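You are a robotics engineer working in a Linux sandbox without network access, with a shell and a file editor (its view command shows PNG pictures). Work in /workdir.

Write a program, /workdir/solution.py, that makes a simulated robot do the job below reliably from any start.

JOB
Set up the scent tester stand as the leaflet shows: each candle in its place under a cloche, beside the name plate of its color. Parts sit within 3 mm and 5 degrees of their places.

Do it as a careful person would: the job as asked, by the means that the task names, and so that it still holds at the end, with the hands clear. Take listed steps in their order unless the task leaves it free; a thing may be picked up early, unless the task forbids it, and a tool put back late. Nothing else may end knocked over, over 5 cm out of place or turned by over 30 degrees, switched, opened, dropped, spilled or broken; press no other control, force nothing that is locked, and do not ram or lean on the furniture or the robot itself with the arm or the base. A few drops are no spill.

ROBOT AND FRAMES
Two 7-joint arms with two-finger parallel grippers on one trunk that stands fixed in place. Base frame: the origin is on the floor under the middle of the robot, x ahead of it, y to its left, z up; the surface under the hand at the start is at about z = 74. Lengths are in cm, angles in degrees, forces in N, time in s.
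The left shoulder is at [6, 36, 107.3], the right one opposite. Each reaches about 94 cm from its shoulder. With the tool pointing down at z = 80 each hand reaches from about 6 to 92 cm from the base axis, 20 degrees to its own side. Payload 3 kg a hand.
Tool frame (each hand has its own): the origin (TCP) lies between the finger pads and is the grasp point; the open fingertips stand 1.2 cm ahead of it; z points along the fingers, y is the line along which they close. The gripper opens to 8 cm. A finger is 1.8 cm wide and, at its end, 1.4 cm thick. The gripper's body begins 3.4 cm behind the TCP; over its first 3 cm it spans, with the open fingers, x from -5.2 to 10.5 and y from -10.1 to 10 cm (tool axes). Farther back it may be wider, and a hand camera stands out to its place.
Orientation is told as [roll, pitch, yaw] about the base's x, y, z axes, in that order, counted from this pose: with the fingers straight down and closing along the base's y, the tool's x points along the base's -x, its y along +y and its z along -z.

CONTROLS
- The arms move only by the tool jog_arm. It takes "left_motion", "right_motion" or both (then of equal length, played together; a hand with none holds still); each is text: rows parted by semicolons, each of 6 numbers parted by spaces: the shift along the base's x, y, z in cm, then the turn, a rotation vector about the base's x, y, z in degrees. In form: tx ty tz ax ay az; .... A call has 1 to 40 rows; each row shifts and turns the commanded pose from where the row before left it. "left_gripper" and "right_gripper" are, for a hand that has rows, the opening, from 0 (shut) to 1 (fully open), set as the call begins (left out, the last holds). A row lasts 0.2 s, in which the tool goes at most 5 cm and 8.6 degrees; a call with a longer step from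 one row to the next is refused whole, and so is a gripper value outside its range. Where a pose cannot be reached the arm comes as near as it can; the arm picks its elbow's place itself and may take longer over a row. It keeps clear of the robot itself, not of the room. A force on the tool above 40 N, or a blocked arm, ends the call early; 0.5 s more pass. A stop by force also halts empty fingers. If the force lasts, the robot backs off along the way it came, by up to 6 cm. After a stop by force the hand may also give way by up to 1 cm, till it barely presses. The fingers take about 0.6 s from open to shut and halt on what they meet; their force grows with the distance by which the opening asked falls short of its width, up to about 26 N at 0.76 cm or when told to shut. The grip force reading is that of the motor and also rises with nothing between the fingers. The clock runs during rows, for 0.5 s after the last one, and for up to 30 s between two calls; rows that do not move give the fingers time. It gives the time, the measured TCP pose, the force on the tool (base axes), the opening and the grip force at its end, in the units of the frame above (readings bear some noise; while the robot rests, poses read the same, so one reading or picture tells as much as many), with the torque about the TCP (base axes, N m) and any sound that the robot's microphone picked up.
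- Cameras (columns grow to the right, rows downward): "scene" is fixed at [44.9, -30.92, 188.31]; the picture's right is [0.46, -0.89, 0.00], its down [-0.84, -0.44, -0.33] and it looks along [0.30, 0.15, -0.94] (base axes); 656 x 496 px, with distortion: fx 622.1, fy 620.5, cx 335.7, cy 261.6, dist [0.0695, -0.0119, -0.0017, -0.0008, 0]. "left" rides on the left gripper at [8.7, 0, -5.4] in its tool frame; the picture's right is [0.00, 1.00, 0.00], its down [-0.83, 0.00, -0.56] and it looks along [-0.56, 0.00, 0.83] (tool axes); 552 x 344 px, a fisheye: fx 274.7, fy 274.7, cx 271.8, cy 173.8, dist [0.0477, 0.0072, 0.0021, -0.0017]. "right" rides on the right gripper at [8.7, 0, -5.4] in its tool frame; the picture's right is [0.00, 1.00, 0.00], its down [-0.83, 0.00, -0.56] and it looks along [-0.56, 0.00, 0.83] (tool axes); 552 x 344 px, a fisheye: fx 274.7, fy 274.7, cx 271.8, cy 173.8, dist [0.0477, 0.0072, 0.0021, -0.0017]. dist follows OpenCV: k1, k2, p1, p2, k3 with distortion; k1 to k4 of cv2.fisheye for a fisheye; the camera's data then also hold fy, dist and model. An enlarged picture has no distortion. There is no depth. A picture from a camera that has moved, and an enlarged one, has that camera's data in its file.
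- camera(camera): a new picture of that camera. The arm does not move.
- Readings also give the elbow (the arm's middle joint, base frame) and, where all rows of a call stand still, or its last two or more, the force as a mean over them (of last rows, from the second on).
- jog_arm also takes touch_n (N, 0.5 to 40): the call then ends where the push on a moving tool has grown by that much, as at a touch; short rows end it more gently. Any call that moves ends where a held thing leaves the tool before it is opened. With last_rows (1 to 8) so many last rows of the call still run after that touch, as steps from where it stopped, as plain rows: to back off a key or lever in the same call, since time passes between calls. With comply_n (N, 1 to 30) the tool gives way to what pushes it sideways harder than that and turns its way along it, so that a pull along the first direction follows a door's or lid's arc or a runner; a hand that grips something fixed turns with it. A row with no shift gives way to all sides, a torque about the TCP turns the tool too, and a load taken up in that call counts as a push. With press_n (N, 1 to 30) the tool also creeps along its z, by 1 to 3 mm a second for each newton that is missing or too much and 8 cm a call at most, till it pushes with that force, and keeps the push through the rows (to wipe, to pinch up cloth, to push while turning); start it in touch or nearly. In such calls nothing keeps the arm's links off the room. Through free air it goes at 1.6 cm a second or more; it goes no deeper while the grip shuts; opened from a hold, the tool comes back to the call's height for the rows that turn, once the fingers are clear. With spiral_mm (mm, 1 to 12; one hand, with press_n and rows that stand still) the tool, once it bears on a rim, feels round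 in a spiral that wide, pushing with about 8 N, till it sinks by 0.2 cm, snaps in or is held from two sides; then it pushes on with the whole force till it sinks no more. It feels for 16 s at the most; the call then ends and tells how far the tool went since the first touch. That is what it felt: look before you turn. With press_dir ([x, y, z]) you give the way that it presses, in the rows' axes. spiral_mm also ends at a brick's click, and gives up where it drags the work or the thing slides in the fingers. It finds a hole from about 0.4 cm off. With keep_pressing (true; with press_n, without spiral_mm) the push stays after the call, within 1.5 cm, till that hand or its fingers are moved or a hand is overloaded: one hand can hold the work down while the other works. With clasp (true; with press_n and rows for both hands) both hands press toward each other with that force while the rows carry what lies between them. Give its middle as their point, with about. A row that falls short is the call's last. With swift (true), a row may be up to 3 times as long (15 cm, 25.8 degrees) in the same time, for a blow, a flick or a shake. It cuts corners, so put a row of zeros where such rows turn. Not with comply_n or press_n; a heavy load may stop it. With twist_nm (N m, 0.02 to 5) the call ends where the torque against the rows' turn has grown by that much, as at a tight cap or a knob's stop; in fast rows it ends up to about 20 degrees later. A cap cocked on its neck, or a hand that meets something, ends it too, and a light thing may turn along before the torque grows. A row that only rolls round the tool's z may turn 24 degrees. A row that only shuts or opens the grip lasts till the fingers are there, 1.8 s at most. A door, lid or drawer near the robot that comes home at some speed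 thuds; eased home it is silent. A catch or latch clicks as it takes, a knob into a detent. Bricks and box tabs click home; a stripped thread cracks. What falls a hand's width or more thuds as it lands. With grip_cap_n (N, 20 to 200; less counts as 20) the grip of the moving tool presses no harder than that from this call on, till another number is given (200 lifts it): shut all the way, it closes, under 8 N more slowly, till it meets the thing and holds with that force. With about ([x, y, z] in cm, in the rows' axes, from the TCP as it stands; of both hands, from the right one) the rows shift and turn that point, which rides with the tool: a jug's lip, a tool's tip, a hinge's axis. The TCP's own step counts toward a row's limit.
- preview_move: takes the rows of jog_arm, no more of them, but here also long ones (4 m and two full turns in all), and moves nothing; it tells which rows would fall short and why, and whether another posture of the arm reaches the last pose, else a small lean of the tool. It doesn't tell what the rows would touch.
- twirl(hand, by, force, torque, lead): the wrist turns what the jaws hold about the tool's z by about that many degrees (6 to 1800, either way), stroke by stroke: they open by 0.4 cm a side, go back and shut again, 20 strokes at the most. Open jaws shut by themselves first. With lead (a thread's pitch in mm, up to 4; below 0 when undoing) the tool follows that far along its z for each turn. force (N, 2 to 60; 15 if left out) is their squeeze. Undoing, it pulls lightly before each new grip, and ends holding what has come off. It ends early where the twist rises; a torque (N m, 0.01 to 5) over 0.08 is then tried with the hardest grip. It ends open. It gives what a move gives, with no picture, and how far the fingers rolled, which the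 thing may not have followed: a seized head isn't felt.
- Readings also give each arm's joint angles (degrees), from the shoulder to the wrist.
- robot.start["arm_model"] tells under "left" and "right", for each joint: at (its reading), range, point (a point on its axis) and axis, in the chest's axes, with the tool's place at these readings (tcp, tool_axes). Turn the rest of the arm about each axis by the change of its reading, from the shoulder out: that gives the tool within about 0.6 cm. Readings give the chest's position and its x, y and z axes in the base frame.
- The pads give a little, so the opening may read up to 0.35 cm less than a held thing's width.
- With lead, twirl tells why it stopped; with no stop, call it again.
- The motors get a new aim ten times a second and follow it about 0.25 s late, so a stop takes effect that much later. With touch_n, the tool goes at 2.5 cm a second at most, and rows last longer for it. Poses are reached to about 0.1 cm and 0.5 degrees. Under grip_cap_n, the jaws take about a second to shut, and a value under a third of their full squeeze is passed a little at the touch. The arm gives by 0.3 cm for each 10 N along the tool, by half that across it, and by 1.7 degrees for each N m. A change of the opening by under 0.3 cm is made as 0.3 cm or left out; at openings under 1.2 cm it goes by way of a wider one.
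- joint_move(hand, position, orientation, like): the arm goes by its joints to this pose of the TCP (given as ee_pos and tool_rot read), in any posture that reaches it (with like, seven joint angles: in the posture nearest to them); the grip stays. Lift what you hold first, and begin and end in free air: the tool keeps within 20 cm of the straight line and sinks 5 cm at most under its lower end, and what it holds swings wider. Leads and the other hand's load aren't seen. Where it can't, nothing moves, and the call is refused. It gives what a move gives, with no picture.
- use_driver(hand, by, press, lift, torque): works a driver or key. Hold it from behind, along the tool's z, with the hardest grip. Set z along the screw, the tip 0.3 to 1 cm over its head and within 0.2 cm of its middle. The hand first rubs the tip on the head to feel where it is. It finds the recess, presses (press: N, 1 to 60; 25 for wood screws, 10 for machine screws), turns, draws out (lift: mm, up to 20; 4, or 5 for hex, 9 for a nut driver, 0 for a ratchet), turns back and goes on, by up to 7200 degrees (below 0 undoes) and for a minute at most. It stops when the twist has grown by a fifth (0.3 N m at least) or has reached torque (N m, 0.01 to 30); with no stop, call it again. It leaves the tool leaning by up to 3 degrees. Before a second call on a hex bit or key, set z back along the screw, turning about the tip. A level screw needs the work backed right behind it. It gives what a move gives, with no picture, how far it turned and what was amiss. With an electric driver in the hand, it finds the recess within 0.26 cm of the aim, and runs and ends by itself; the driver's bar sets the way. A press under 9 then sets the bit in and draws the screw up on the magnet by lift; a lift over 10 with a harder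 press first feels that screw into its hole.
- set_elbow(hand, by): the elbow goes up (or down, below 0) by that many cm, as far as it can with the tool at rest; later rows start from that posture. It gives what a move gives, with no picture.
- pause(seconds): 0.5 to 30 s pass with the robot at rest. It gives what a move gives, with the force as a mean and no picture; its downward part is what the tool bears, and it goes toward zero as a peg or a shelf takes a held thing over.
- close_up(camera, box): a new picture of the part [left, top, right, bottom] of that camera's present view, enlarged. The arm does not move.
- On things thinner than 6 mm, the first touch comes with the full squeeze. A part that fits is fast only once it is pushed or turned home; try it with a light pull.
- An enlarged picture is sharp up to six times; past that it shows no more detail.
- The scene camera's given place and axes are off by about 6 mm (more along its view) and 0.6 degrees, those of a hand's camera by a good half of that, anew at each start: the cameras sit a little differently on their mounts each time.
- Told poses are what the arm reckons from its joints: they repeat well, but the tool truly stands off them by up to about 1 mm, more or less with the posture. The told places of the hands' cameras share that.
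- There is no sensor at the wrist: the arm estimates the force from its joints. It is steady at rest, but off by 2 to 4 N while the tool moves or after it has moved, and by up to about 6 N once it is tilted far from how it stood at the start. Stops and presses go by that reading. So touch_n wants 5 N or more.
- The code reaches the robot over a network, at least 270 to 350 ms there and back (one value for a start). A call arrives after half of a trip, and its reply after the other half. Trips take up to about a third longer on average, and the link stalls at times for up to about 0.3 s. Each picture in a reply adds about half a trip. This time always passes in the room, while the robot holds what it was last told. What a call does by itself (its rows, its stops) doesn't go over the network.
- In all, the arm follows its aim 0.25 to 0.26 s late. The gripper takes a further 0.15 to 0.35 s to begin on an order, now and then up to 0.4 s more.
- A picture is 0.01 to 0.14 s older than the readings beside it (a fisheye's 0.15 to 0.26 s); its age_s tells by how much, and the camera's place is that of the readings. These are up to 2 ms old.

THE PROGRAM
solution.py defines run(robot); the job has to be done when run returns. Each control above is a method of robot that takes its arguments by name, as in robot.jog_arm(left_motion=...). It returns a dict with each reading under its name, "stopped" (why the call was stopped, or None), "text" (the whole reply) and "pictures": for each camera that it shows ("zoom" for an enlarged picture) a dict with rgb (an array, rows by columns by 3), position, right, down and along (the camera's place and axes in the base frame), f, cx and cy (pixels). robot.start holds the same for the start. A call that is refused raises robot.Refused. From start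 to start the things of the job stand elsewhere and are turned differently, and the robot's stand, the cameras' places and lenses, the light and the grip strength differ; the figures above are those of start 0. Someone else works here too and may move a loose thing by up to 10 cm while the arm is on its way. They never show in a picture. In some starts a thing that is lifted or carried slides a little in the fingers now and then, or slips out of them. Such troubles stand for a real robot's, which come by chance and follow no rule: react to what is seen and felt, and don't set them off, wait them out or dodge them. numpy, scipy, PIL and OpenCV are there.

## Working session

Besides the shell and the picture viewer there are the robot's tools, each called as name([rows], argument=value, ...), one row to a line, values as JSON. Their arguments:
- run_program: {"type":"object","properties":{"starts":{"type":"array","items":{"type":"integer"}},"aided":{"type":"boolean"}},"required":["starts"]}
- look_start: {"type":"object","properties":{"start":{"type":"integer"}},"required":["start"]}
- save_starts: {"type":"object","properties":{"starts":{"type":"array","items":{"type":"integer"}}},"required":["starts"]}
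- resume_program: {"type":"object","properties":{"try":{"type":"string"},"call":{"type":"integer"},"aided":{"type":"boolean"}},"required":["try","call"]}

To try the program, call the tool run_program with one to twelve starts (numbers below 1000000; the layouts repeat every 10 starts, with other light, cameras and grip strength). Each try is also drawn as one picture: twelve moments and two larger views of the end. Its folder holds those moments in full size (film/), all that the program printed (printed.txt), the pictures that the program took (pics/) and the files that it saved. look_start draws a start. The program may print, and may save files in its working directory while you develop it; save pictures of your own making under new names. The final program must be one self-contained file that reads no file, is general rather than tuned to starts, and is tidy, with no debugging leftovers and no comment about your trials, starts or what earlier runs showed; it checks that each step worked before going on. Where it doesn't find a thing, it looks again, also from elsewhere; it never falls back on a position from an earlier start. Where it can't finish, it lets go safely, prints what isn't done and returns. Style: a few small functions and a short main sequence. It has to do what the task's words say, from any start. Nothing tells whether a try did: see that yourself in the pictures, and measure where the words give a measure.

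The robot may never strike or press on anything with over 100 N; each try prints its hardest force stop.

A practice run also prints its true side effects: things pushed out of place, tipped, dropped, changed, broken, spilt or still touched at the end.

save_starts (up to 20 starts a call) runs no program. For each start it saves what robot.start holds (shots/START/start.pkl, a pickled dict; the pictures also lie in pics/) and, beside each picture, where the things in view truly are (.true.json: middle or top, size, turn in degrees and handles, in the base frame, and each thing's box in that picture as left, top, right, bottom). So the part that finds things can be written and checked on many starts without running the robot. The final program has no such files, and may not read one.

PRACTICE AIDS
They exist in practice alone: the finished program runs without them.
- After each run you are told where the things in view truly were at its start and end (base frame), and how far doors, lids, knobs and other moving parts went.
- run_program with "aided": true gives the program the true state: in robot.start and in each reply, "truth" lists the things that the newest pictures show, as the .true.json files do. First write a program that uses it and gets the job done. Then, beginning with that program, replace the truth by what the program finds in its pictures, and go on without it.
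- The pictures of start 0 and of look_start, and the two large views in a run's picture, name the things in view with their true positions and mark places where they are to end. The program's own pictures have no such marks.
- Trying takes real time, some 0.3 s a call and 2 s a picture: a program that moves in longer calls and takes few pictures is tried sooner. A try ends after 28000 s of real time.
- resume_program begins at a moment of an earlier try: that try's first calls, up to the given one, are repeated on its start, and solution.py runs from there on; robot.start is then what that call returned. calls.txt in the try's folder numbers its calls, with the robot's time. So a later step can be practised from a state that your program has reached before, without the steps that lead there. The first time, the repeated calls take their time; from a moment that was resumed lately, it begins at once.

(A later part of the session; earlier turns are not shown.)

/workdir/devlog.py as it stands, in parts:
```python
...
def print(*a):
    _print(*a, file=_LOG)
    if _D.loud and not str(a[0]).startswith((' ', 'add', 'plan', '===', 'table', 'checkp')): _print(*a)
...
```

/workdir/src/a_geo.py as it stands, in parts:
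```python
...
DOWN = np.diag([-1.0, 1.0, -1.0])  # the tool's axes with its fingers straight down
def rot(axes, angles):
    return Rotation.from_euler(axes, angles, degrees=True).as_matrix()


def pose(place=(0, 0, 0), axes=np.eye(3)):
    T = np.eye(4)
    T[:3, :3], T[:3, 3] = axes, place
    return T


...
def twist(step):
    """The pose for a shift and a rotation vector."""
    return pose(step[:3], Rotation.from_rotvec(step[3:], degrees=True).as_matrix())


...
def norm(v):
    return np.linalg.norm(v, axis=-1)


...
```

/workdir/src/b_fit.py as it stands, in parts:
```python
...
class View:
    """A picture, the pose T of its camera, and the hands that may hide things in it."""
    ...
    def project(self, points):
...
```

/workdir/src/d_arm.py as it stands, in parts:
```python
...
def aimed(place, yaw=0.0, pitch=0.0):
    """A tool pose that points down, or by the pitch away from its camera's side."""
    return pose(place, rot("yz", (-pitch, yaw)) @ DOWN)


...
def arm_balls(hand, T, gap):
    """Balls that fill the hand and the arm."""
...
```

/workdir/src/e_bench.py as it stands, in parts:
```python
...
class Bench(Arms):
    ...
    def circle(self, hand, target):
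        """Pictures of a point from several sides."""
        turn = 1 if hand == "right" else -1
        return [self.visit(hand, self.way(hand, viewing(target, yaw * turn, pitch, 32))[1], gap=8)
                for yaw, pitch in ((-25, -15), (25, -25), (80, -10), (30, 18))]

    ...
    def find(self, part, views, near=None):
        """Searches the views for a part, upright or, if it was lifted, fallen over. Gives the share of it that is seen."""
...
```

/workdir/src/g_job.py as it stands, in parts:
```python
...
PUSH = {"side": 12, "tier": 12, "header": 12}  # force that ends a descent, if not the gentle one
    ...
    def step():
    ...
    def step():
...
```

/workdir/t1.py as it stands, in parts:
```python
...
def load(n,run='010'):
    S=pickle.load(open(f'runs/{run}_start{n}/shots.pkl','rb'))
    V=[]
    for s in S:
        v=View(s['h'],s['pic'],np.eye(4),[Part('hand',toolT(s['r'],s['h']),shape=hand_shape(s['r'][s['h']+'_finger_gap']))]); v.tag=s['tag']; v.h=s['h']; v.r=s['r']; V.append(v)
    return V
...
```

```bash
cd /workdir; diff src_033/g_job.py src/g_job.py | head -120; diff src_033/f_plan.py src/f_plan.py | head -150
```

```text
50,51c50,51
< def pick(bench, part, plan, place=None):
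<     """Looks at a part, takes it and lifts it. In case of trouble it is to be stood at a place, or back."""
---
> def pick(bench, part, plan, goal):
>     """Looks at a part that is bound for a pose, takes it and lifts it."""
55,57c55,58
<     T, part.was = part.T @ plan.start @ plan.grip, part.T
<     if not (bench.glide(hand, above(T, 3.5), pace=1.5)
<             and bench.glide(hand, T, pace=0.4, **{} if plan.hold is PINCH else {"touch_n": GENTLE})):
---
>     T, part.route = part.T @ plan.start @ plan.grip, [part.T, goal @ plan.end]
>     touch = {} if plan.hold is PINCH else {"touch_n": GENTLE}
>     there = bench.glide(hand, above(T, 3.5), pace=1.5) and bench.glide(hand, above(T, -0.2 * lies(part.T)), pace=0.4, **touch)
>     if not there and norm(between(bench.tool(hand), T)[:3]) > 0.4:
65c66
<     bench.load = (part, plan, part.was if place is None else place @ plan.end)
---
>     bench.load = (part, plan, part.route[plan.hold is PINCH])
81c82,83
<     bench.glide(plan.hand, above(tool, 3), above(tool, 10), pace=1)
---
>     clear = above(tool, 3) if tool[2, 2] < -0.6 else tool @ pose(-4 * UP)
>     bench.glide(plan.hand, clear, above(clear, 7), pace=1)
98c100
<     tolerance = 0.25 if part.kind == "cloche" else 0.3  # all else is located by its seat
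---
>     located = not (part.clear or plan.hold.drop)  # by its seat, once it is down
106c108
<     bench.travel(OTHER[hand], bench.viewpoint(OTHER[hand], Part(part.kind, goal(entry / 2)), tools), gap=8)
---
>     bench.travel(OTHER[hand], bench.viewpoint(OTHER[hand], part, goal(entry / 2), tools), gap=8)
116c118
<         if near(part, goal(plan.hold.drop), tolerance - 0.05, min(entry * 0.6, 0.45)):
---
>         if near(part, goal(plan.hold.drop), 0.45 if located else 0.2, min(entry * 0.6, 0.45)):
124,125c126,127
<     bench.measure(part, hand, supports, LOOSE if part.kind == "cloche" else PLACED)
<     if not near(part, seat(), tolerance):
---
>     bench.measure(part, hand, supports, LOOSE if part.clear else PLACED)
>     if not near(part, seat(), 0.25 if part.clear else 0.3):
180c182
<         for place in [*places, *free_places(bench, part, keep_off)]:
---
>         for place in [*places, *free_places(bench, part, resting(part.kind, part.T), keep_off)]:
184a187,188
>                 if lies(part.route[0]):
>                     bench.lost.append(part)  # it settles as it is let go
186c190
<         raise Stuck(f"there is no way to move the {part.name}")
---
>         raise Trouble(f"there is no way to move the {part.name}")
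192a197,201
>         if not part.round and any(near(part, seat() @ turn, 0.3) for turn in turns(part)):
>             return True
>         if part.round and lies(part.T):
>             places = free_places(bench, part, np.eye(4))[:5]
>             return put_aside(bench, part, places, then=places[0])
196c205
<         pick(bench, part, plan)
---
>         pick(bench, part, plan, seat())
5,6c5,7
< # A hold: the tool's yaw on the part, the width between the pads, their x and y, and the height of the fingertips.
< Hold = namedtuple("Hold", "yaw width x y tips cost drop", defaults=(0, 0))
---
> # A hold: the tool's yaw on the part, the width between the pads, their x and y, and the height of the fingertips;
> # what it costs, how far the part is let fall into its seat, and the pitches that the tool may have.
> Hold = namedtuple("Hold", "yaw width x y tips cost drop pitches", defaults=(0, 0, (0, 10, -10, 18, -18, 25, -25, 30, 35)))
9c10
<     "tier": [Hold(0, 5.8, x, 0, 0.3, abs(x) / 5) for x in (0, -2, 2, -4, 4)],
---
>     "tier": [Hold(0, 5.8, x, 0, 0.25, abs(x) / 5) for x in (0, -2, 2, -4, 4)],
13,14c14,15
<     "candle": [Hold(0, 3.8, 0, 0, 0.8)],
<     "cloche": [Hold(0, 1.54, 0, 0, 5.05)],
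---
>     "candle": [Hold(0, 3.8, 0, 0, 0.7)],
>     "cloche": [Hold(0, 1.54, 0, 0, 4.9)],
15a17,22
>     # The first, slanting hold on a lying plate can bring it to its slot; the others can only turn it.
>     "lying plate": [Hold(90, 4.4, 0, 1.95, 0.08, 0, 0.7, [-45, -49])] + [
>         Hold(yaw, 4.4 if yaw % 180 else 4, x, y, 0.08, abs(x + y)) for yaw in (0, 90, 180, 270)
>         for x, y in ((0, 0), *([(0, -1), (0, 1)] if yaw % 180 else [(-1, 0), (1, 0)]))],
>     "lying candle": [Hold(yaw, 3.8, 0, 0, 0.6) for yaw in (90, 270)],
>     "lying cloche": [Hold(yaw, 4.82, 0, -0.5, 1.35, pitches=(0, 18, -18, 32, -35, -57)) for yaw in (90, 270)],
17,18c24
< PINCH = Hold(0, 0.6, 12.2, 0, 2.2)  # on the near end of a header that is too far off for upright fingers
< PITCHES = (0, 10, -10, 18, -18, 25, -25, 30, 35)
---
> PINCH = Hold(0, 0.6, 12.2, 0, 2.2, pitches=[0])  # on the near end of a header that is too far off for upright fingers
35a42,46
> def tilts(part):
>     """A round part on the edge of its foot, from where it falls upright."""
>     return [turn @ about((0, part.shape.solids[0, 3], 0), "x", -24) for turn in turns(part)]
> 
> 
62c73,74
<     for hand, hold, pitch in product(HANDS, [PINCH] if far else HOLDS[part.kind], [0] if far else PITCHES):
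---
>     holds, rest = [PINCH] if far else HOLDS[posture(part.kind, start)], resting(part.kind, start)
>     for hand, (hold, pitch) in product(HANDS, [(hold, pitch) for hold in holds for pitch in hold.pitches]):
64c76,77
<         grip, gap = aimed((hold.x, hold.y, height), hold.yaw, pitch), max(hold.width + 0.8, 2.5 if far else 2)
---
>         grip = inv(rest) @ aimed((hold.x, hold.y, height), hold.yaw, pitch)
>         gap = max(hold.width + 0.8, 2.5 if far else 2)
73c86
<     best = None
---
>     best, options = None, tilts(part) if part.round and lies(part.T) and not lies(end) else turns(part)
77,78c90
<             solids = Solids(bench.around(part) + [Part(part.kind, T)])
<             turn, cost = easiest(plan.hand, T, turns(part), plan.grip, plan.gap, solids)
---
>             turn, cost = easiest(plan.hand, T, options, plan.grip, plan.gap, Solids(bench.around(part)))
84,85c96,97
< def free_places(bench, part, keep_off=()):
<     """Poses on the table with room all round for a part, the nearest first."""
---
> def free_places(bench, part, rest, keep_off=()):
>     """Poses on the table with room all round for a part that rests in some way, the nearest first."""
87,89c99,101
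<     places = []
<     for x, y, yaw in product(range(59, 80, 3), np.arange(-58, 56, 2) + middle, (0,) if part.round else (0, 180, -90)):
<         T = flat(x, y, bench.table, yaw)
---
>     places, yaws = [], [0] if part.round and not lies(rest) else [0, 180, -90]
>     for x, y, yaw in product(range(59, 80, 3), np.arange(-58, 56, 2) + middle, yaws):
>         T = flat(x, y, bench.table, yaw) @ rest
94c106
<     return [T for _, T in sorted(places, key=lambda place: place[0])][::3]
---
>     return [T for _, T in sorted(places, key=lambda place: place[0])][::4]
```

```bash
cd /workdir; ls runs/035_start220; sed -n 49,54p runs/035_start220/calls.txt | cut -c1-700; cat exph.py; cat hl.sh
```

```text
calls.txt
dev.pkl
film
film.png
log.txt
pics
printed.txt
solution.py
49 170.1 s jog_arm
50 174.0 s jog_arm
51 175.8 s jog_arm
52 179.6 s jog_arm
53 182.7 s jog_arm
54 185.1 s jog_arm

def run(robot):
    A=Arms(robot); h='right'; tr=robot.start['truth']; tr=tr['things'] if isinstance(tr,dict) else tr
    y0=[t for t in tr if 'header' in t['name']][0]['centre'][1]
    rng=np.random.default_rng(int(robot.start['pictures']['scene']['rgb'].sum()))
    dz,push,cap,oy,tip=2.6,0.05,20,-12.2,7
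    for t in np.arange(5,45,.5):
        R=rot('y',-t)@rot('z',90)@DOWN; Y=rot('y',-t); c,sn=np.cos(np.radians(t)),np.sin(np.radians(t)); g=(.6+1.9*sn)/c; corner=np.array([0,0,1.2])@R.T
        T=pose((90.6+push-1.2*sn+g/2*c,y0+oy,79.2-dz+1.2*c+g/2*sn),R)
        if norm(joints(h,T)[1]-SHOULDER[h])<71.4: break
    print(' var',y0,t,dz,push,cap,oy,tip,round(g,2))
    def side(r,q):
        v=View(h,r['pictures'][h],screens=[A.part(h)]); p=Part('header',pose(q['centre'],rot('z',q['yaw']+90)@rot('y',-q['tilt'])@rot('z',-90))@pose(-2.3*UP)); rk=Part('header rack',flat(90.9,y0,74.2,-90))
        fit([([p],np.array([.1,.1,.2,1,2,.3]),p.T@pose(3*UP)),([v],MOUNT/2)],[p,rk],[v],reach=.8); return apply(p.T,[[-13.5,0,0],[13.5,0,0]])[:,2].round(1).tolist()
    def show(tag):
        r=robot.camera(camera=h); q=r['truth']; q=q['things'] if isinstance(q,dict) else q; q=[x for x in q if 'header' in x['name']]
        P=A.tool(h); up=P[:3,:3]@R.T@Y[:,2]
        print(' ',tag,(P[:3,3]-T[:3,3]).round(2),np.array(A.readings[h+'_contact_force']),A.gap(h),q and (q[0]['centre'],q[0]['tilt'],q[0]['yaw'],q[0]['foot_top_z'],side(r,q[0]),round(float(2.3-((P[:3,3]+P[:3,:3]@R.T@corner)-q[0]['centre'])@up),2)),(A.readings['stopped'] or '')[30:60])
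    def path(rows,tag):
        P=[A.tool(h)]
        for dx,dy,dzz,dp,dq in rows: P.append(moved(P[-1],np.array([dx,dy,dzz,0,dp,dq])))
        A.follow(h,P[1:]); show(tag)
    A.glide(h,shifted(backed(T,12),12*UP),shifted(T,4*UP-[1.0,0,0]),gap=g+1.0,grip_cap_n=int(cap)); A.glide(h,T,pace=.5); A.follow(h,[A.tool(h)],0); show('shut')
    piv=pose((90.9,y0-13.5,75.7)); P=A.tool(h); A.follow(h,[piv@pose(axes=rot('x',a))@inv(piv)@P for a in np.linspace(0,tip,5)[1:]]); show('tip')
    path([(0,0,.4,0,0)]*2+[(-.1,0,.2,0,0)]*4,'lift'); path([(-.35,0,.85,0,0)]*3,'out')
for d in /workdir/runs/$1*; do echo $(basename $d); grep -v '#' $d/log.txt | sed -e 's/  */ /g' -e 's/\[ /[/g' -e 's/ \]/]/g' -e 's/, /,/g' | cut -c1-150; done
```

```bash
cd /workdir
for s in 223 229; do echo "## $s"; grep -E 'add cup' runs/035_start$s/log.txt; grep -A24 -m1 'install cup' runs/035_start$s/log.txt | grep -v ' q [lr] ' | cut -c1-220; done
```

```text
## 223
add cup [ 92.56 -35.28  73.92   0.01   0.   -89.9 ] [0.54, 0.59, 0.49, 0.52, 0.54, 0.16] nv=16
=== step 20 install cup call 1028 t=3343 cpu=984
plan cup ->[ 77.   -37.59  73.89] right cost 2.77 (0.0, 3.6, 0.0, 0.0, 1.2, 0.0, 0.0) tool0 [ 92.56 -35.28  76.6    0.   -30.01   0.1 ] tool1 [ 77.   -37.59  76.58   0.   -30.    45.  ] 0.1s
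plan cup ->[ 58.26 -15.51  74.52] right cost 1.53 (0.0, 3.6, 0.0, 0.0, 1.2, 0.0, 0.0) tool0 [  92.56  -35.28   76.32    0.01    0.01 -119.9 ] tool1 [ 58.26 -15.51  76.92   0.01  -0.01  -0.54] 0.2s
  #1031 f659 refit cup at [ 93.14 -34.98  73.92   0.02  -0.03 -89.86] moved [0.58 0.3  0.04] sh 0.59
      err True [ 0.58  0.3   0.01 -0.03 -0.01  0.04]
   #1032 STOP stopped in row 7 (right hand): the arm was blocked (forearm on something outside); the com [93.47, -35.09, 86.59] [0.8, -0.4, -2.1]
Trying again: the fingers met something at the cup.
   #1033 SOUND ['heard: thud']
  #1048 UNWIND right [-31.9, 6.5, 56.5, 115.5, -6.1, 61.3, 27.4] -> [-35.9, 5.8, 5.1, 109.8, -0.7, 64.6, -30.4]
## 229
add cup [ 85.86 -37.12  73.84  -0.01  -0.   -89.99] [0.57, 0.63, 0.53, 0.54, 0.53, 0.26] nv=16
=== step 20 install cup call 1206 t=3891 cpu=1105
plan cup ->[ 58.1  -14.63  74.52] right cost 1.67 (0.0, 3.6, 0.0, 0.0, 1.2, 0.0, 0.0) tool0 [ 85.86 -37.12  76.38  -0.    -9.99   0.01] tool1 [ 58.1  -14.64  77.06   0.01  -9.98  -0.61] 0.1s
  #1209 f699 refit cup at [ 85.71 -36.9   73.85   0.02  -0.   -90.01] moved [-0.16  0.23 -0.02] sh 0.83
      err True [-0.16  0.23  0.01 -0.   -0.03 -0.02]
    #1211 jog r [86.38, -36.89, 79.97] F [1.6, 0.3, -1.1] gap 4.44 0.0
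   #1211 STOP stopped in row 9 (right hand): the arm was blocked (forearm on something outside); the com [86.38, -36.89, 79.97] [1.6, 0.3, -1.1]
Trying again: the fingers met something at the cup.
  #1220 FOUND cup [ 85.67 -36.92  73.88   0.07  -0.01 -89.78] [0.57, 0.57, 0.26, 0.59, 0.59, 0.17]
plan cup ->[ 58.1  -14.63  74.52] right cost 1.67 (0.0, 3.6, 0.0, 0.0, 1.2, 0.0, 0.0) tool0 [ 85.67 -36.92  76.42  -0.01 -10.07   0.22] tool1 [ 58.1  -14.64  77.06   0.01  -9.98  -0.61] 0.1s
  #1222 f706 refit cup at [ 85.69 -36.9   73.89   0.1   -0.01 -89.78] moved [ 0.02  0.02 -0.  ] sh 0.82
      err True [ 0.02  0.02  0.01  0.   -0.03 -0.  ]
    #1224 jog r [86.45, -36.8, 80.04] F [1.3, -0.1, -0.9] gap 4.4 0.1
   #1224 STOP stopped in row 9 (right hand): the arm was blocked (forearm on something outside); the com [86.45, -36.8, 80.04] [1.3, -0.1, -0.9]
Trying again: the fingers met something at the cup.
```

```bash
cd /workdir; for s in 223 229; do echo "## $s"; grep -A12 -m1 'install cup' runs/035_start$s/log.txt | grep ' q [lr] ' | cut -c1-220; done; grep -h 'blocked' runs/03[1-5]*/log.txt | cut -c1-170 | sort | uniq | head -30; ls runs/035_start229/film runs/035_start229/pics | tail -22; python - <<'E'
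import pickle
d=pickle.load(open('/workdir/shots/0/start.pkl','rb'))
print(d['arm_model']['right'])
E
```

```text
## 223
     #1029 q l [-11.  -2.  -9. 120.  -0.  62. -21.] at [ 56.  55. 108.   0.   0.   0.]
     #1030 q r [-10.  62.  16.  60. -24.  29.  12.] at [ 93. -35.  89.   0. -30.   0.]
     #1033 q r [-50.   6.  20. 110.  -2.  65. -30.] at [ 56. -66. 108.   0.   0.   0.]
     #1034 q r [-10.  60.  22.  37. -12.  98.  29.] at [ 80. -35.  98.  -0.  15. -25.]
     #1036 q r [ -4.  60.  21.  38. -25. 108. -17.] at [ 76. -34.  98.  -0.  25.  25.]
## 229
     #1207 q l [ -4.  -3. -17. 120.  -1.  62. -20.] at [ 56.  55. 108.   0.   0.   0.]
     #1208 q r [-7. 54.  9. 67. -9. 50.  3.] at [ 86. -37.  88.  -0. -10.   0.]
     #1212 q r [-32.   6.   1. 110.   0.  64. -31.] at [ 56. -66. 108.   0.   0.   0.]
     #1213 q r [-5. 59.  7. 37.  0. 98. 24.] at [ 80. -37.  98.  -0.  15. -25.]
     #1215 q r [  0.  58.   7.  39. -15. 106. -21.] at [ 76. -35.  98.  -0.  25.  25.]
     #1217 q r [ -4.  60.  13.  39. -22.  85. -74.] at [ 85. -37.  98.   0.  10.  80.]
   #1032 STOP stopped in row 7 (right hand): the arm was blocked (forearm on something outside); the com [93.47, -35.09, 86.59] [0.8, -0.4, -2.1]
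   #1075 STOP stopped in row 6 (right hand): the arm was blocked (forearm on something outside); the com [93.25, -34.97, 85.96] [0.2, 0.0, 2.4]
   #1115 STOP stopped in row 7 (right hand): the arm was blocked (forearm on something outside); the com [93.75, -34.86, 86.3] [0.1, -0.9, 1.5]
   #1155 STOP stopped in row 7 (right hand): the arm was blocked (forearm on something outside); the com [93.74, -34.88, 86.29] [-0.1, -0.7, -0.1]
   #1195 STOP stopped in row 7 (right hand): the arm was blocked (forearm on something outside); the com [93.66, -34.89, 86.14] [-0.5, 0.1, 1.0]
   #1211 STOP stopped in row 9 (right hand): the arm was blocked (forearm on something outside); the com [86.38, -36.89, 79.97] [1.6, 0.3, -1.1]
   #1224 STOP stopped in row 9 (right hand): the arm was blocked (forearm on something outside); the com [86.45, -36.8, 80.04] [1.3, -0.1, -0.9]
   #1235 STOP stopped in row 7 (right hand): the arm was blocked (forearm on something outside); the com [93.72, -34.96, 86.2] [0.0, 0.2, 0.2]
   #1237 STOP stopped in row 9 (right hand): the arm was blocked (forearm on something outside); the com [86.36, -36.88, 80.04] [0.1, -1.0, -1.1]
   #1250 STOP stopped in row 9 (right hand): the arm was blocked (forearm on something outside); the com [86.42, -36.85, 80.12] [1.6, 1.2, -0.4]
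   #1263 STOP stopped in row 9 (right hand): the arm was blocked (forearm on something outside); the com [86.37, -36.78, 79.91] [0.8, 0.8, 0.6]
   #1275 STOP stopped in row 7 (right hand): the arm was blocked (forearm on something outside); the com [93.68, -34.91, 86.14] [-0.8, 1.4, 0.7]
   #1276 STOP stopped in row 9 (right hand): the arm was blocked (forearm on something outside); the com [86.37, -36.74, 80.11] [0.3, 1.0, -0.8]
   #1289 STOP stopped in row 9 (right hand): the arm was blocked (forearm on something outside); the com [86.39, -36.75, 80.06] [1.0, 0.4, -1.3]
   #569 STOP stopped in row 8 (right hand): the arm was blocked (forearm on something outside); the com [86.18, -36.24, 83.75] [0.5, -2.0, 0.6]
   #570 STOP stopped in row 13 (right hand): the arm was blocked (forearm on something outside); the co [86.86, -36.02, 83.91] [-1.4, -2.0, 0.8]
970_right.json
970_right.png
978_right.json
978_right.png
980_right.json
980_right.png
982_right.json
982_right.png
985_right.json
985_right.png
987_right.json
987_right.png
989_right.json
989_right.png
992_left.json
992_left.png
994_left.json
994_left.png
996_left.json
996_left.png
998_left.json
998_left.png
{'at': [9.4, -7.76, 5.5, 128.92, 0.88, 58.74, 14.47], 'range': [[-164.0, 164.0], [-99.0, 99.0], [-164.0, 164.0], [6.0, 174.0], [-164.0, 164.0], [-33.0, 179.0], [-209.0, 119.0]], 'point': [[6.0, -36.0, 0.0], [6.0, -36.0, 0.0], [1.79, -36.7, 31.31], [9.69, -34.59, 32.42], [45.61, -25.23, 19.59], [45.61, -25.23, 19.59], [54.15, -23.04, 8.9]], 'axis': [[0.0, 0.0, 1.0], [-0.1634, 0.9866, 0.0], [-0.1331, -0.022, 0.9909], [-0.2563, 0.9665, -0.0129], [0.8285, 0.2128, -0.518], [-0.2486, 0.9686, 0.0002], [0.001, 0.0005, -1.0]], 'slides': [False, False, False, False, False, False, False], 'tcp': [54.16, -23.04, -1.1], 'tool_axes':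 [[-1.0, 0.0013, -0.001], [0.0013, 1.0, 0.0005], [0.001, 0.0005, -1.0]]}
```

View /workdir/runs/035_start229/film.png

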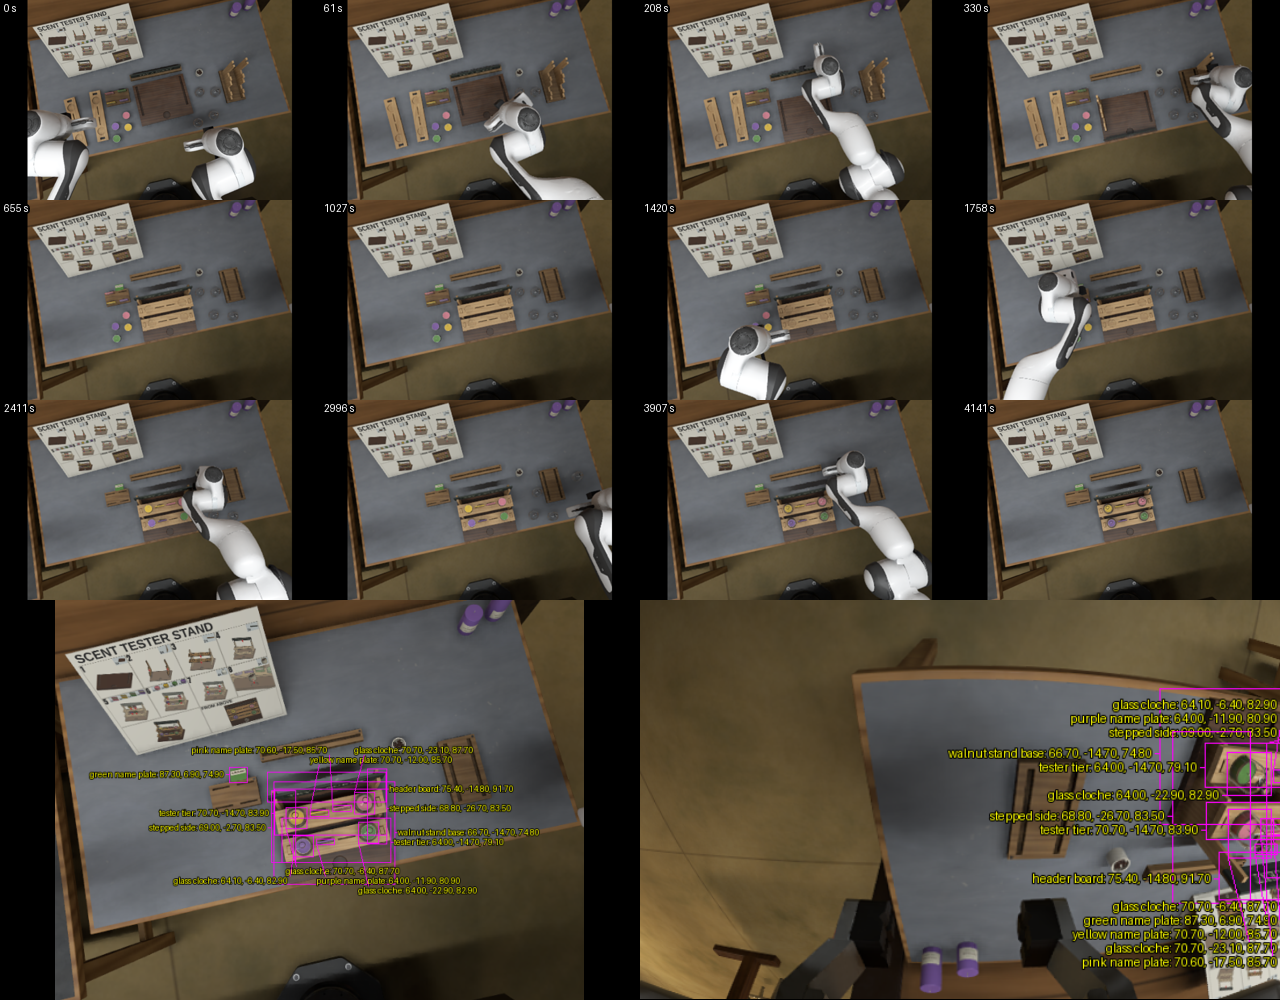

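```bash
cd /workdir; ls runs/035_start229/film; cat dv.py | head -50; ls runs/035_start229/pics | grep scene
```

```text
00_0s.png
01_61s.png
02_208s.png
03_330s.png
04_655s.png
05_1027s.png
06_1420s.png
07_1758s.png
08_2411s.png
09_2996s.png
10_3907s.png
11_4141s.png
"""dev helpers"""
import pickle, json, glob, time, sys
import numpy as np, cv2
for f in sorted(glob.glob('/workdir/src/*.py')): exec(compile(open(f).read(),f,'exec'),globals())
import vt
np.set_printoptions(precision=3,suppress=True,linewidth=160)
def draw(view,parts,others=(),k=2,gain=1.5,box=None):
    im=np.clip(cv2.resize(view.lens['rgb'][:,:,::-1],None,fx=k,fy=k,interpolation=cv2.INTER_CUBIC)*float(gain),0,255).astype(np.uint8)
    S=Solids([*parts,*others,*view.screens])
    for p in parts:
        pc=outline(p,view.T[:3,3])
        if not len(pc): continue
        pc=pc[~S.hide(view.T[:3,3],pc.mean(1))]
        pc=np.stack([pc[:,0]*.8+pc[:,1]*.2,pc[:,0]*.2+pc[:,1]*.8],1)
        for a,b in np.clip((view.project(pc)+.5)*k-.5,-9999,9999):
            cv2.line(im,tuple((a*16).astype(int)),tuple((b*16).astype(int)),(255,255,0),1,cv2.LINE_AA,4)
    if box: im=im[box[1]*k:box[3]*k,box[0]*k:box[2]*k]
    return im
def truth(n): return json.load(open(glob.glob(f'/workdir/shots/{n%10}/pics/*scene.true.json')[0]))
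def tp(T): return np.r_[T[:3,3],Rotation.from_matrix(T[:3,:3]).as_euler('xyz',degrees=True)]
def ortho(v,T,O,U,V,ur,vr,s=60,gain=1.5,step=1):
    u=np.arange(ur[0],ur[1],1/s); w=np.arange(vr[1],vr[0],-1/s)
    P=apply(T,np.array(O,float)+u[None,:,None]*np.array(U,float)+w[:,None,None]*np.array(V,float))
    m=v.project(P).astype(np.float32)
    im=cv2.remap(v.lens['rgb'][:,:,::-1].copy(),m[...,0],m[...,1],cv2.INTER_CUBIC)
    im=np.clip(im*float(gain),0,255).astype(np.uint8)
    for a in np.arange(np.ceil(ur[0]),ur[1],step):
        x=int(round((a-ur[0])*s)); cv2.putText(im,f'{a:g}',(x-5,12),0,0.4,(0,255,255),1)
        for b in np.arange(np.ceil(vr[0]),vr[1],step):
            y=int(round((vr[1]-b)*s)); cv2.drawMarker(im,(x,y),(255,255,0),cv2.MARKER_CROSS,4,1)
    for b in np.arange(np.ceil(vr[0]),vr[1],step): cv2.putText(im,f'{b:g}',(0,int((vr[1]-b)*s)+4),0,0.4,(0,255,255),1)
    return im
def tpart(n,name,kind,k=0):
    t=[t for t in truth(n)['things'] if name in t['name']][k]
    return Part(kind,flat(*t['centre'][:2],t['foot_top_z'][0]-.08,t['yaw']))
def dimfit(make,p0,sig,cases,reach=.4,iters=4,slop=(.06,.06,.06,.05,.05,.05)):
    """cases: list of (parts[(part,spread)], views, others). shape params fitted jointly; returns params"""
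    p=np.array(p0,float)
    for it in range(iters):
        sh=make(p); d=[]
        for k in range(len(p)):
            q=p.copy(); q[k]+=1e-4; s2=make(q)
            d.append((np.r_[s2.pieces.mean(1),s2.skin[0]]-np.r_[sh.pieces.mean(1),sh.skin[0]])/1e-4)
        d=np.array(d); mids=np.r_[sh.pieces.mean(1),sh.skin[0]]
        cols=len(p)+sum(6*len(c[0])+6*len(c[1]) for c in cases); rows=[]; at=len(p); upd=[]
        for parts,views,others in cases:
            for part,_ in parts: part.shape=sh
            pa={part:at+6*i for i,(part,_) in enumerate(parts)}; at+=6*len(parts)
            upd+=[(part,pa[part],np.array(s)) for part,s in parts]
            for v in views:
000_scene.json
000_scene.png
```

```bash
cd /workdir; cat > t13.py <<'E'
from dv import *
r='runs/035_start229/'
j=json.load(open(r+'pics/000_scene.json')); print({k:v for k,v in j.items() if k!='truth'})
ims=[]
for f,hand,T in (('10_3907s','right',aimed((86.3,-36.9,82),0,10)),('02_208s','right',pose((90.7,-26.4,84),twist([0,0,0,0,-22,0])[:3,:3]@rot('z',-90)@DOWN)),('07_1758s',None,None),('00_0s',None,None)):
    im=cv2.imread(r+f'film/{f}.png'); k=im.shape[1]/656
    v=View('scene',{**j,'rgb':cv2.resize(im,(656,496))})
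    im=cv2.resize(im,None,fx=1.5/k,fy=1.5/k)
    if hand:
        for b in arm_balls(hand,T,4):
            if b[3]>4:
                p=v.project(b[:3]); q=v.project(b[:3]+b[3]*v.T[:3,0]); cv2.circle(im,tuple((p*1.5).astype(int)),int(norm(p-q)*1.5),(0,255,255),1)
    ims.append(im[200:, (350 if hand else 0):][:, :620])
cv2.imwrite('tmp/a.png',np.vstack([np.hstack(ims[:2]),np.hstack(ims[2:])]))
E
python t13.py
```

```text
{'position': [55.89, -10.93, 187.86], 'right': [-0.2093, -0.9779, 0.0], 'down': [-0.9666, 0.2069, -0.151], 'along': [0.1476, -0.0316, -0.9885], 'f': 533.6, 'cx': 335.7, 'cy': 261.6, 'fy': 532.2, 'dist': [0.0695, -0.0119, -0.0017, -0.0008, 0], 'model': 'radial', 'age_s': 0.081}
```

View /workdir/tmp/a.png

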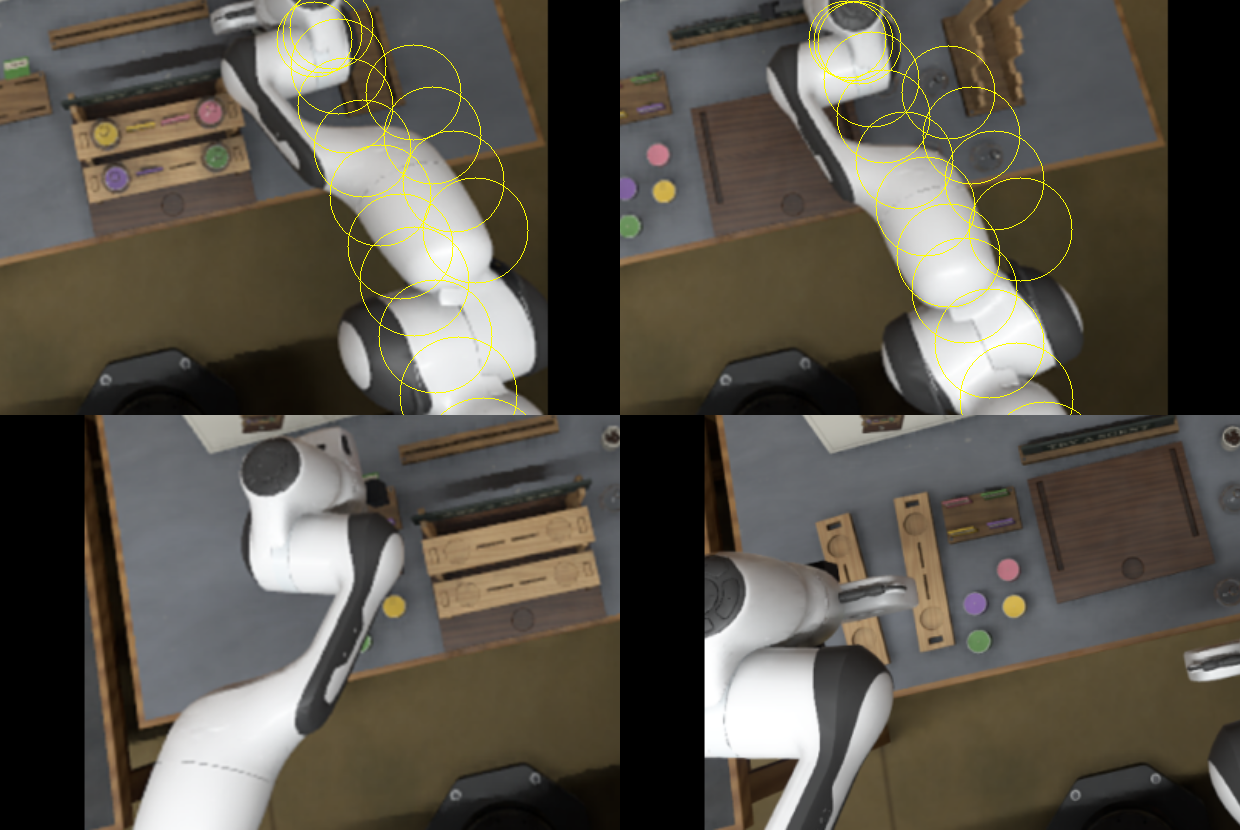

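```bash
cd /workdir
cat x2.py | head -40; for d in runs/031* runs/032* runs/033* runs/035*; do python - $d <<'E'
import sys,re
L=open(sys.argv[1]+'/log.txt').read().split('\n'); step=''
for i,l in enumerate(L):
    if l.startswith('==='): step=' '.join(l.split()[3:6])
    if 'held thing left' in l:
        f=[x for x in L[i:i+14] if 'FOUND' in x]
        print(sys.argv[1][5:].replace('_start',':'),step.replace(' call',''),re.sub(r' +',' ',l.split('STOP')[0]+l[l.find('row'):l.find('(')]+l[l.find('['):].split(']')[0]),'->',re.sub(r' +',' ',f[0][f[0].find('['):f[0].find(']')]+' '+f[0][f[0].find('tilt'):]) if f else '')
E
done
```

```text
_pick0 = pick; _rng = np.random.default_rng(int(_tm.time() * 1e6) % 99991); _seen = {}
_plates = set(_rng.permutation(4)[:2]); _cl = list(_rng.permutation(4)[:2])
def pick(b, part, plan, goal):
    _pick0(b, part, plan, goal)
    mine = _seen.setdefault(part.kind, [])
    if part in mine or len(b.stand) < 6: return
    mine.append(part); k = len(mine) - 1
    if part.kind == 'plate' and k in _plates: tilt, sh = _rng.normal() * 4, _rng.normal(size=2) * .4
    elif part.kind == 'cloche' and k in _cl: tilt, sh = (42 if k == _cl[0] else 8) * _rng.choice([-1, 1]), np.zeros(2)
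    else: return
    T = b.tool(plan.hand)
    b.glide(plan.hand, moved(T, np.r_[sh, -_rng.uniform(1.5, 3), T[:3, 1] * tilt]), pace=1)
    part.T = b.tool(plan.hand) @ inv(plan.grip)
    b.set_gap(plan.hand, 6); b.load = None
    raise Trouble(f'INJECTED drop of {part.name} tilt {tilt:.0f}')
_install0 = install
def install(b, part, *a):
    try: return _install0(b, part, *a)
    except Stuck as e:
        print('SKIP', e); b.lost = []; b.parts.remove(part); let_go(b)
031:100 install green plate  #201 row 9 [84.36, 5.45, 83.43 -> 
032:201 install cloche  #451 row 11 [64.27, -1.47, 91.73 -> [ 64.27 -1.82 79.58 0.68 0.25 -89.42 tilt=0
032:201 install cloche  #499 row 5 [63.99, -1.6, 87.87 -> [ 63.98 -1.66 79.26 0.69 0.24 -89.79 tilt=0
032:207 install pink plate  #259 row 6 [70.85, -21.82, 88.75 -> [ 70.39 -22.05 84.62 2.48 2.34 -90.4 ]
033:211 install yellow plate  #285 row 30 [70.67, -7.11, 99.66 -> [ 69.87 -6.67 94.96 -0.06 -0.34 -90.13 tilt=84
033:213 install pink candle  #336 row 10 [60.56, 2.27, 81.44 -> [ 60.33 2.53 74.28 1.48 0.58 -89.94 tilt=0
033:213 install cloche  #398 row 7 [66.34, -34.25, 83.08 -> [ 64.83 -32.19 73.88 -0.01 0.01 -89.25 tilt=0
033:213 install cloche  #514 row 9 [61.57, -44.95, 85.32 -> 
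035:220 put_aside header  #52 row 14 [89.01, -26.36, 81.91 -> 
035:221 put_aside header  #83 row 14 [89.12, -21.64, 82.03 -> 
035:222 put_aside header  #113 row 5 [89.93, -21.3, 92.8 -> 
035:224 install purple plate  #285 row 24 [70.18, 4.55, 100.96 -> 
035:225 put_aside header  #52 row 14 [88.9, -21.55, 81.88 -> 
035:227 install cloche  #666 row 7 [59.04, -72.74, 80.13 -> 
035:227 install cloche  #706 row 11 [58.96, -72.25, 82.72 -> [ 61.48 -81.84 77.7 -119.52 0.7 8.84 tilt=118
035:228 put_aside header  #82 row 5 [90.08, -31.16, 92.3 -> [ 91.16 -18.52 74.4 -0.92 1.06 -90.84 tilt=3
035:228 put_aside header  #98 row 14 [89.21, -31.25, 81.61 -> [ 91.2 -18.55 74.36 -0.72 1.34 -91.6 tilt=4
```

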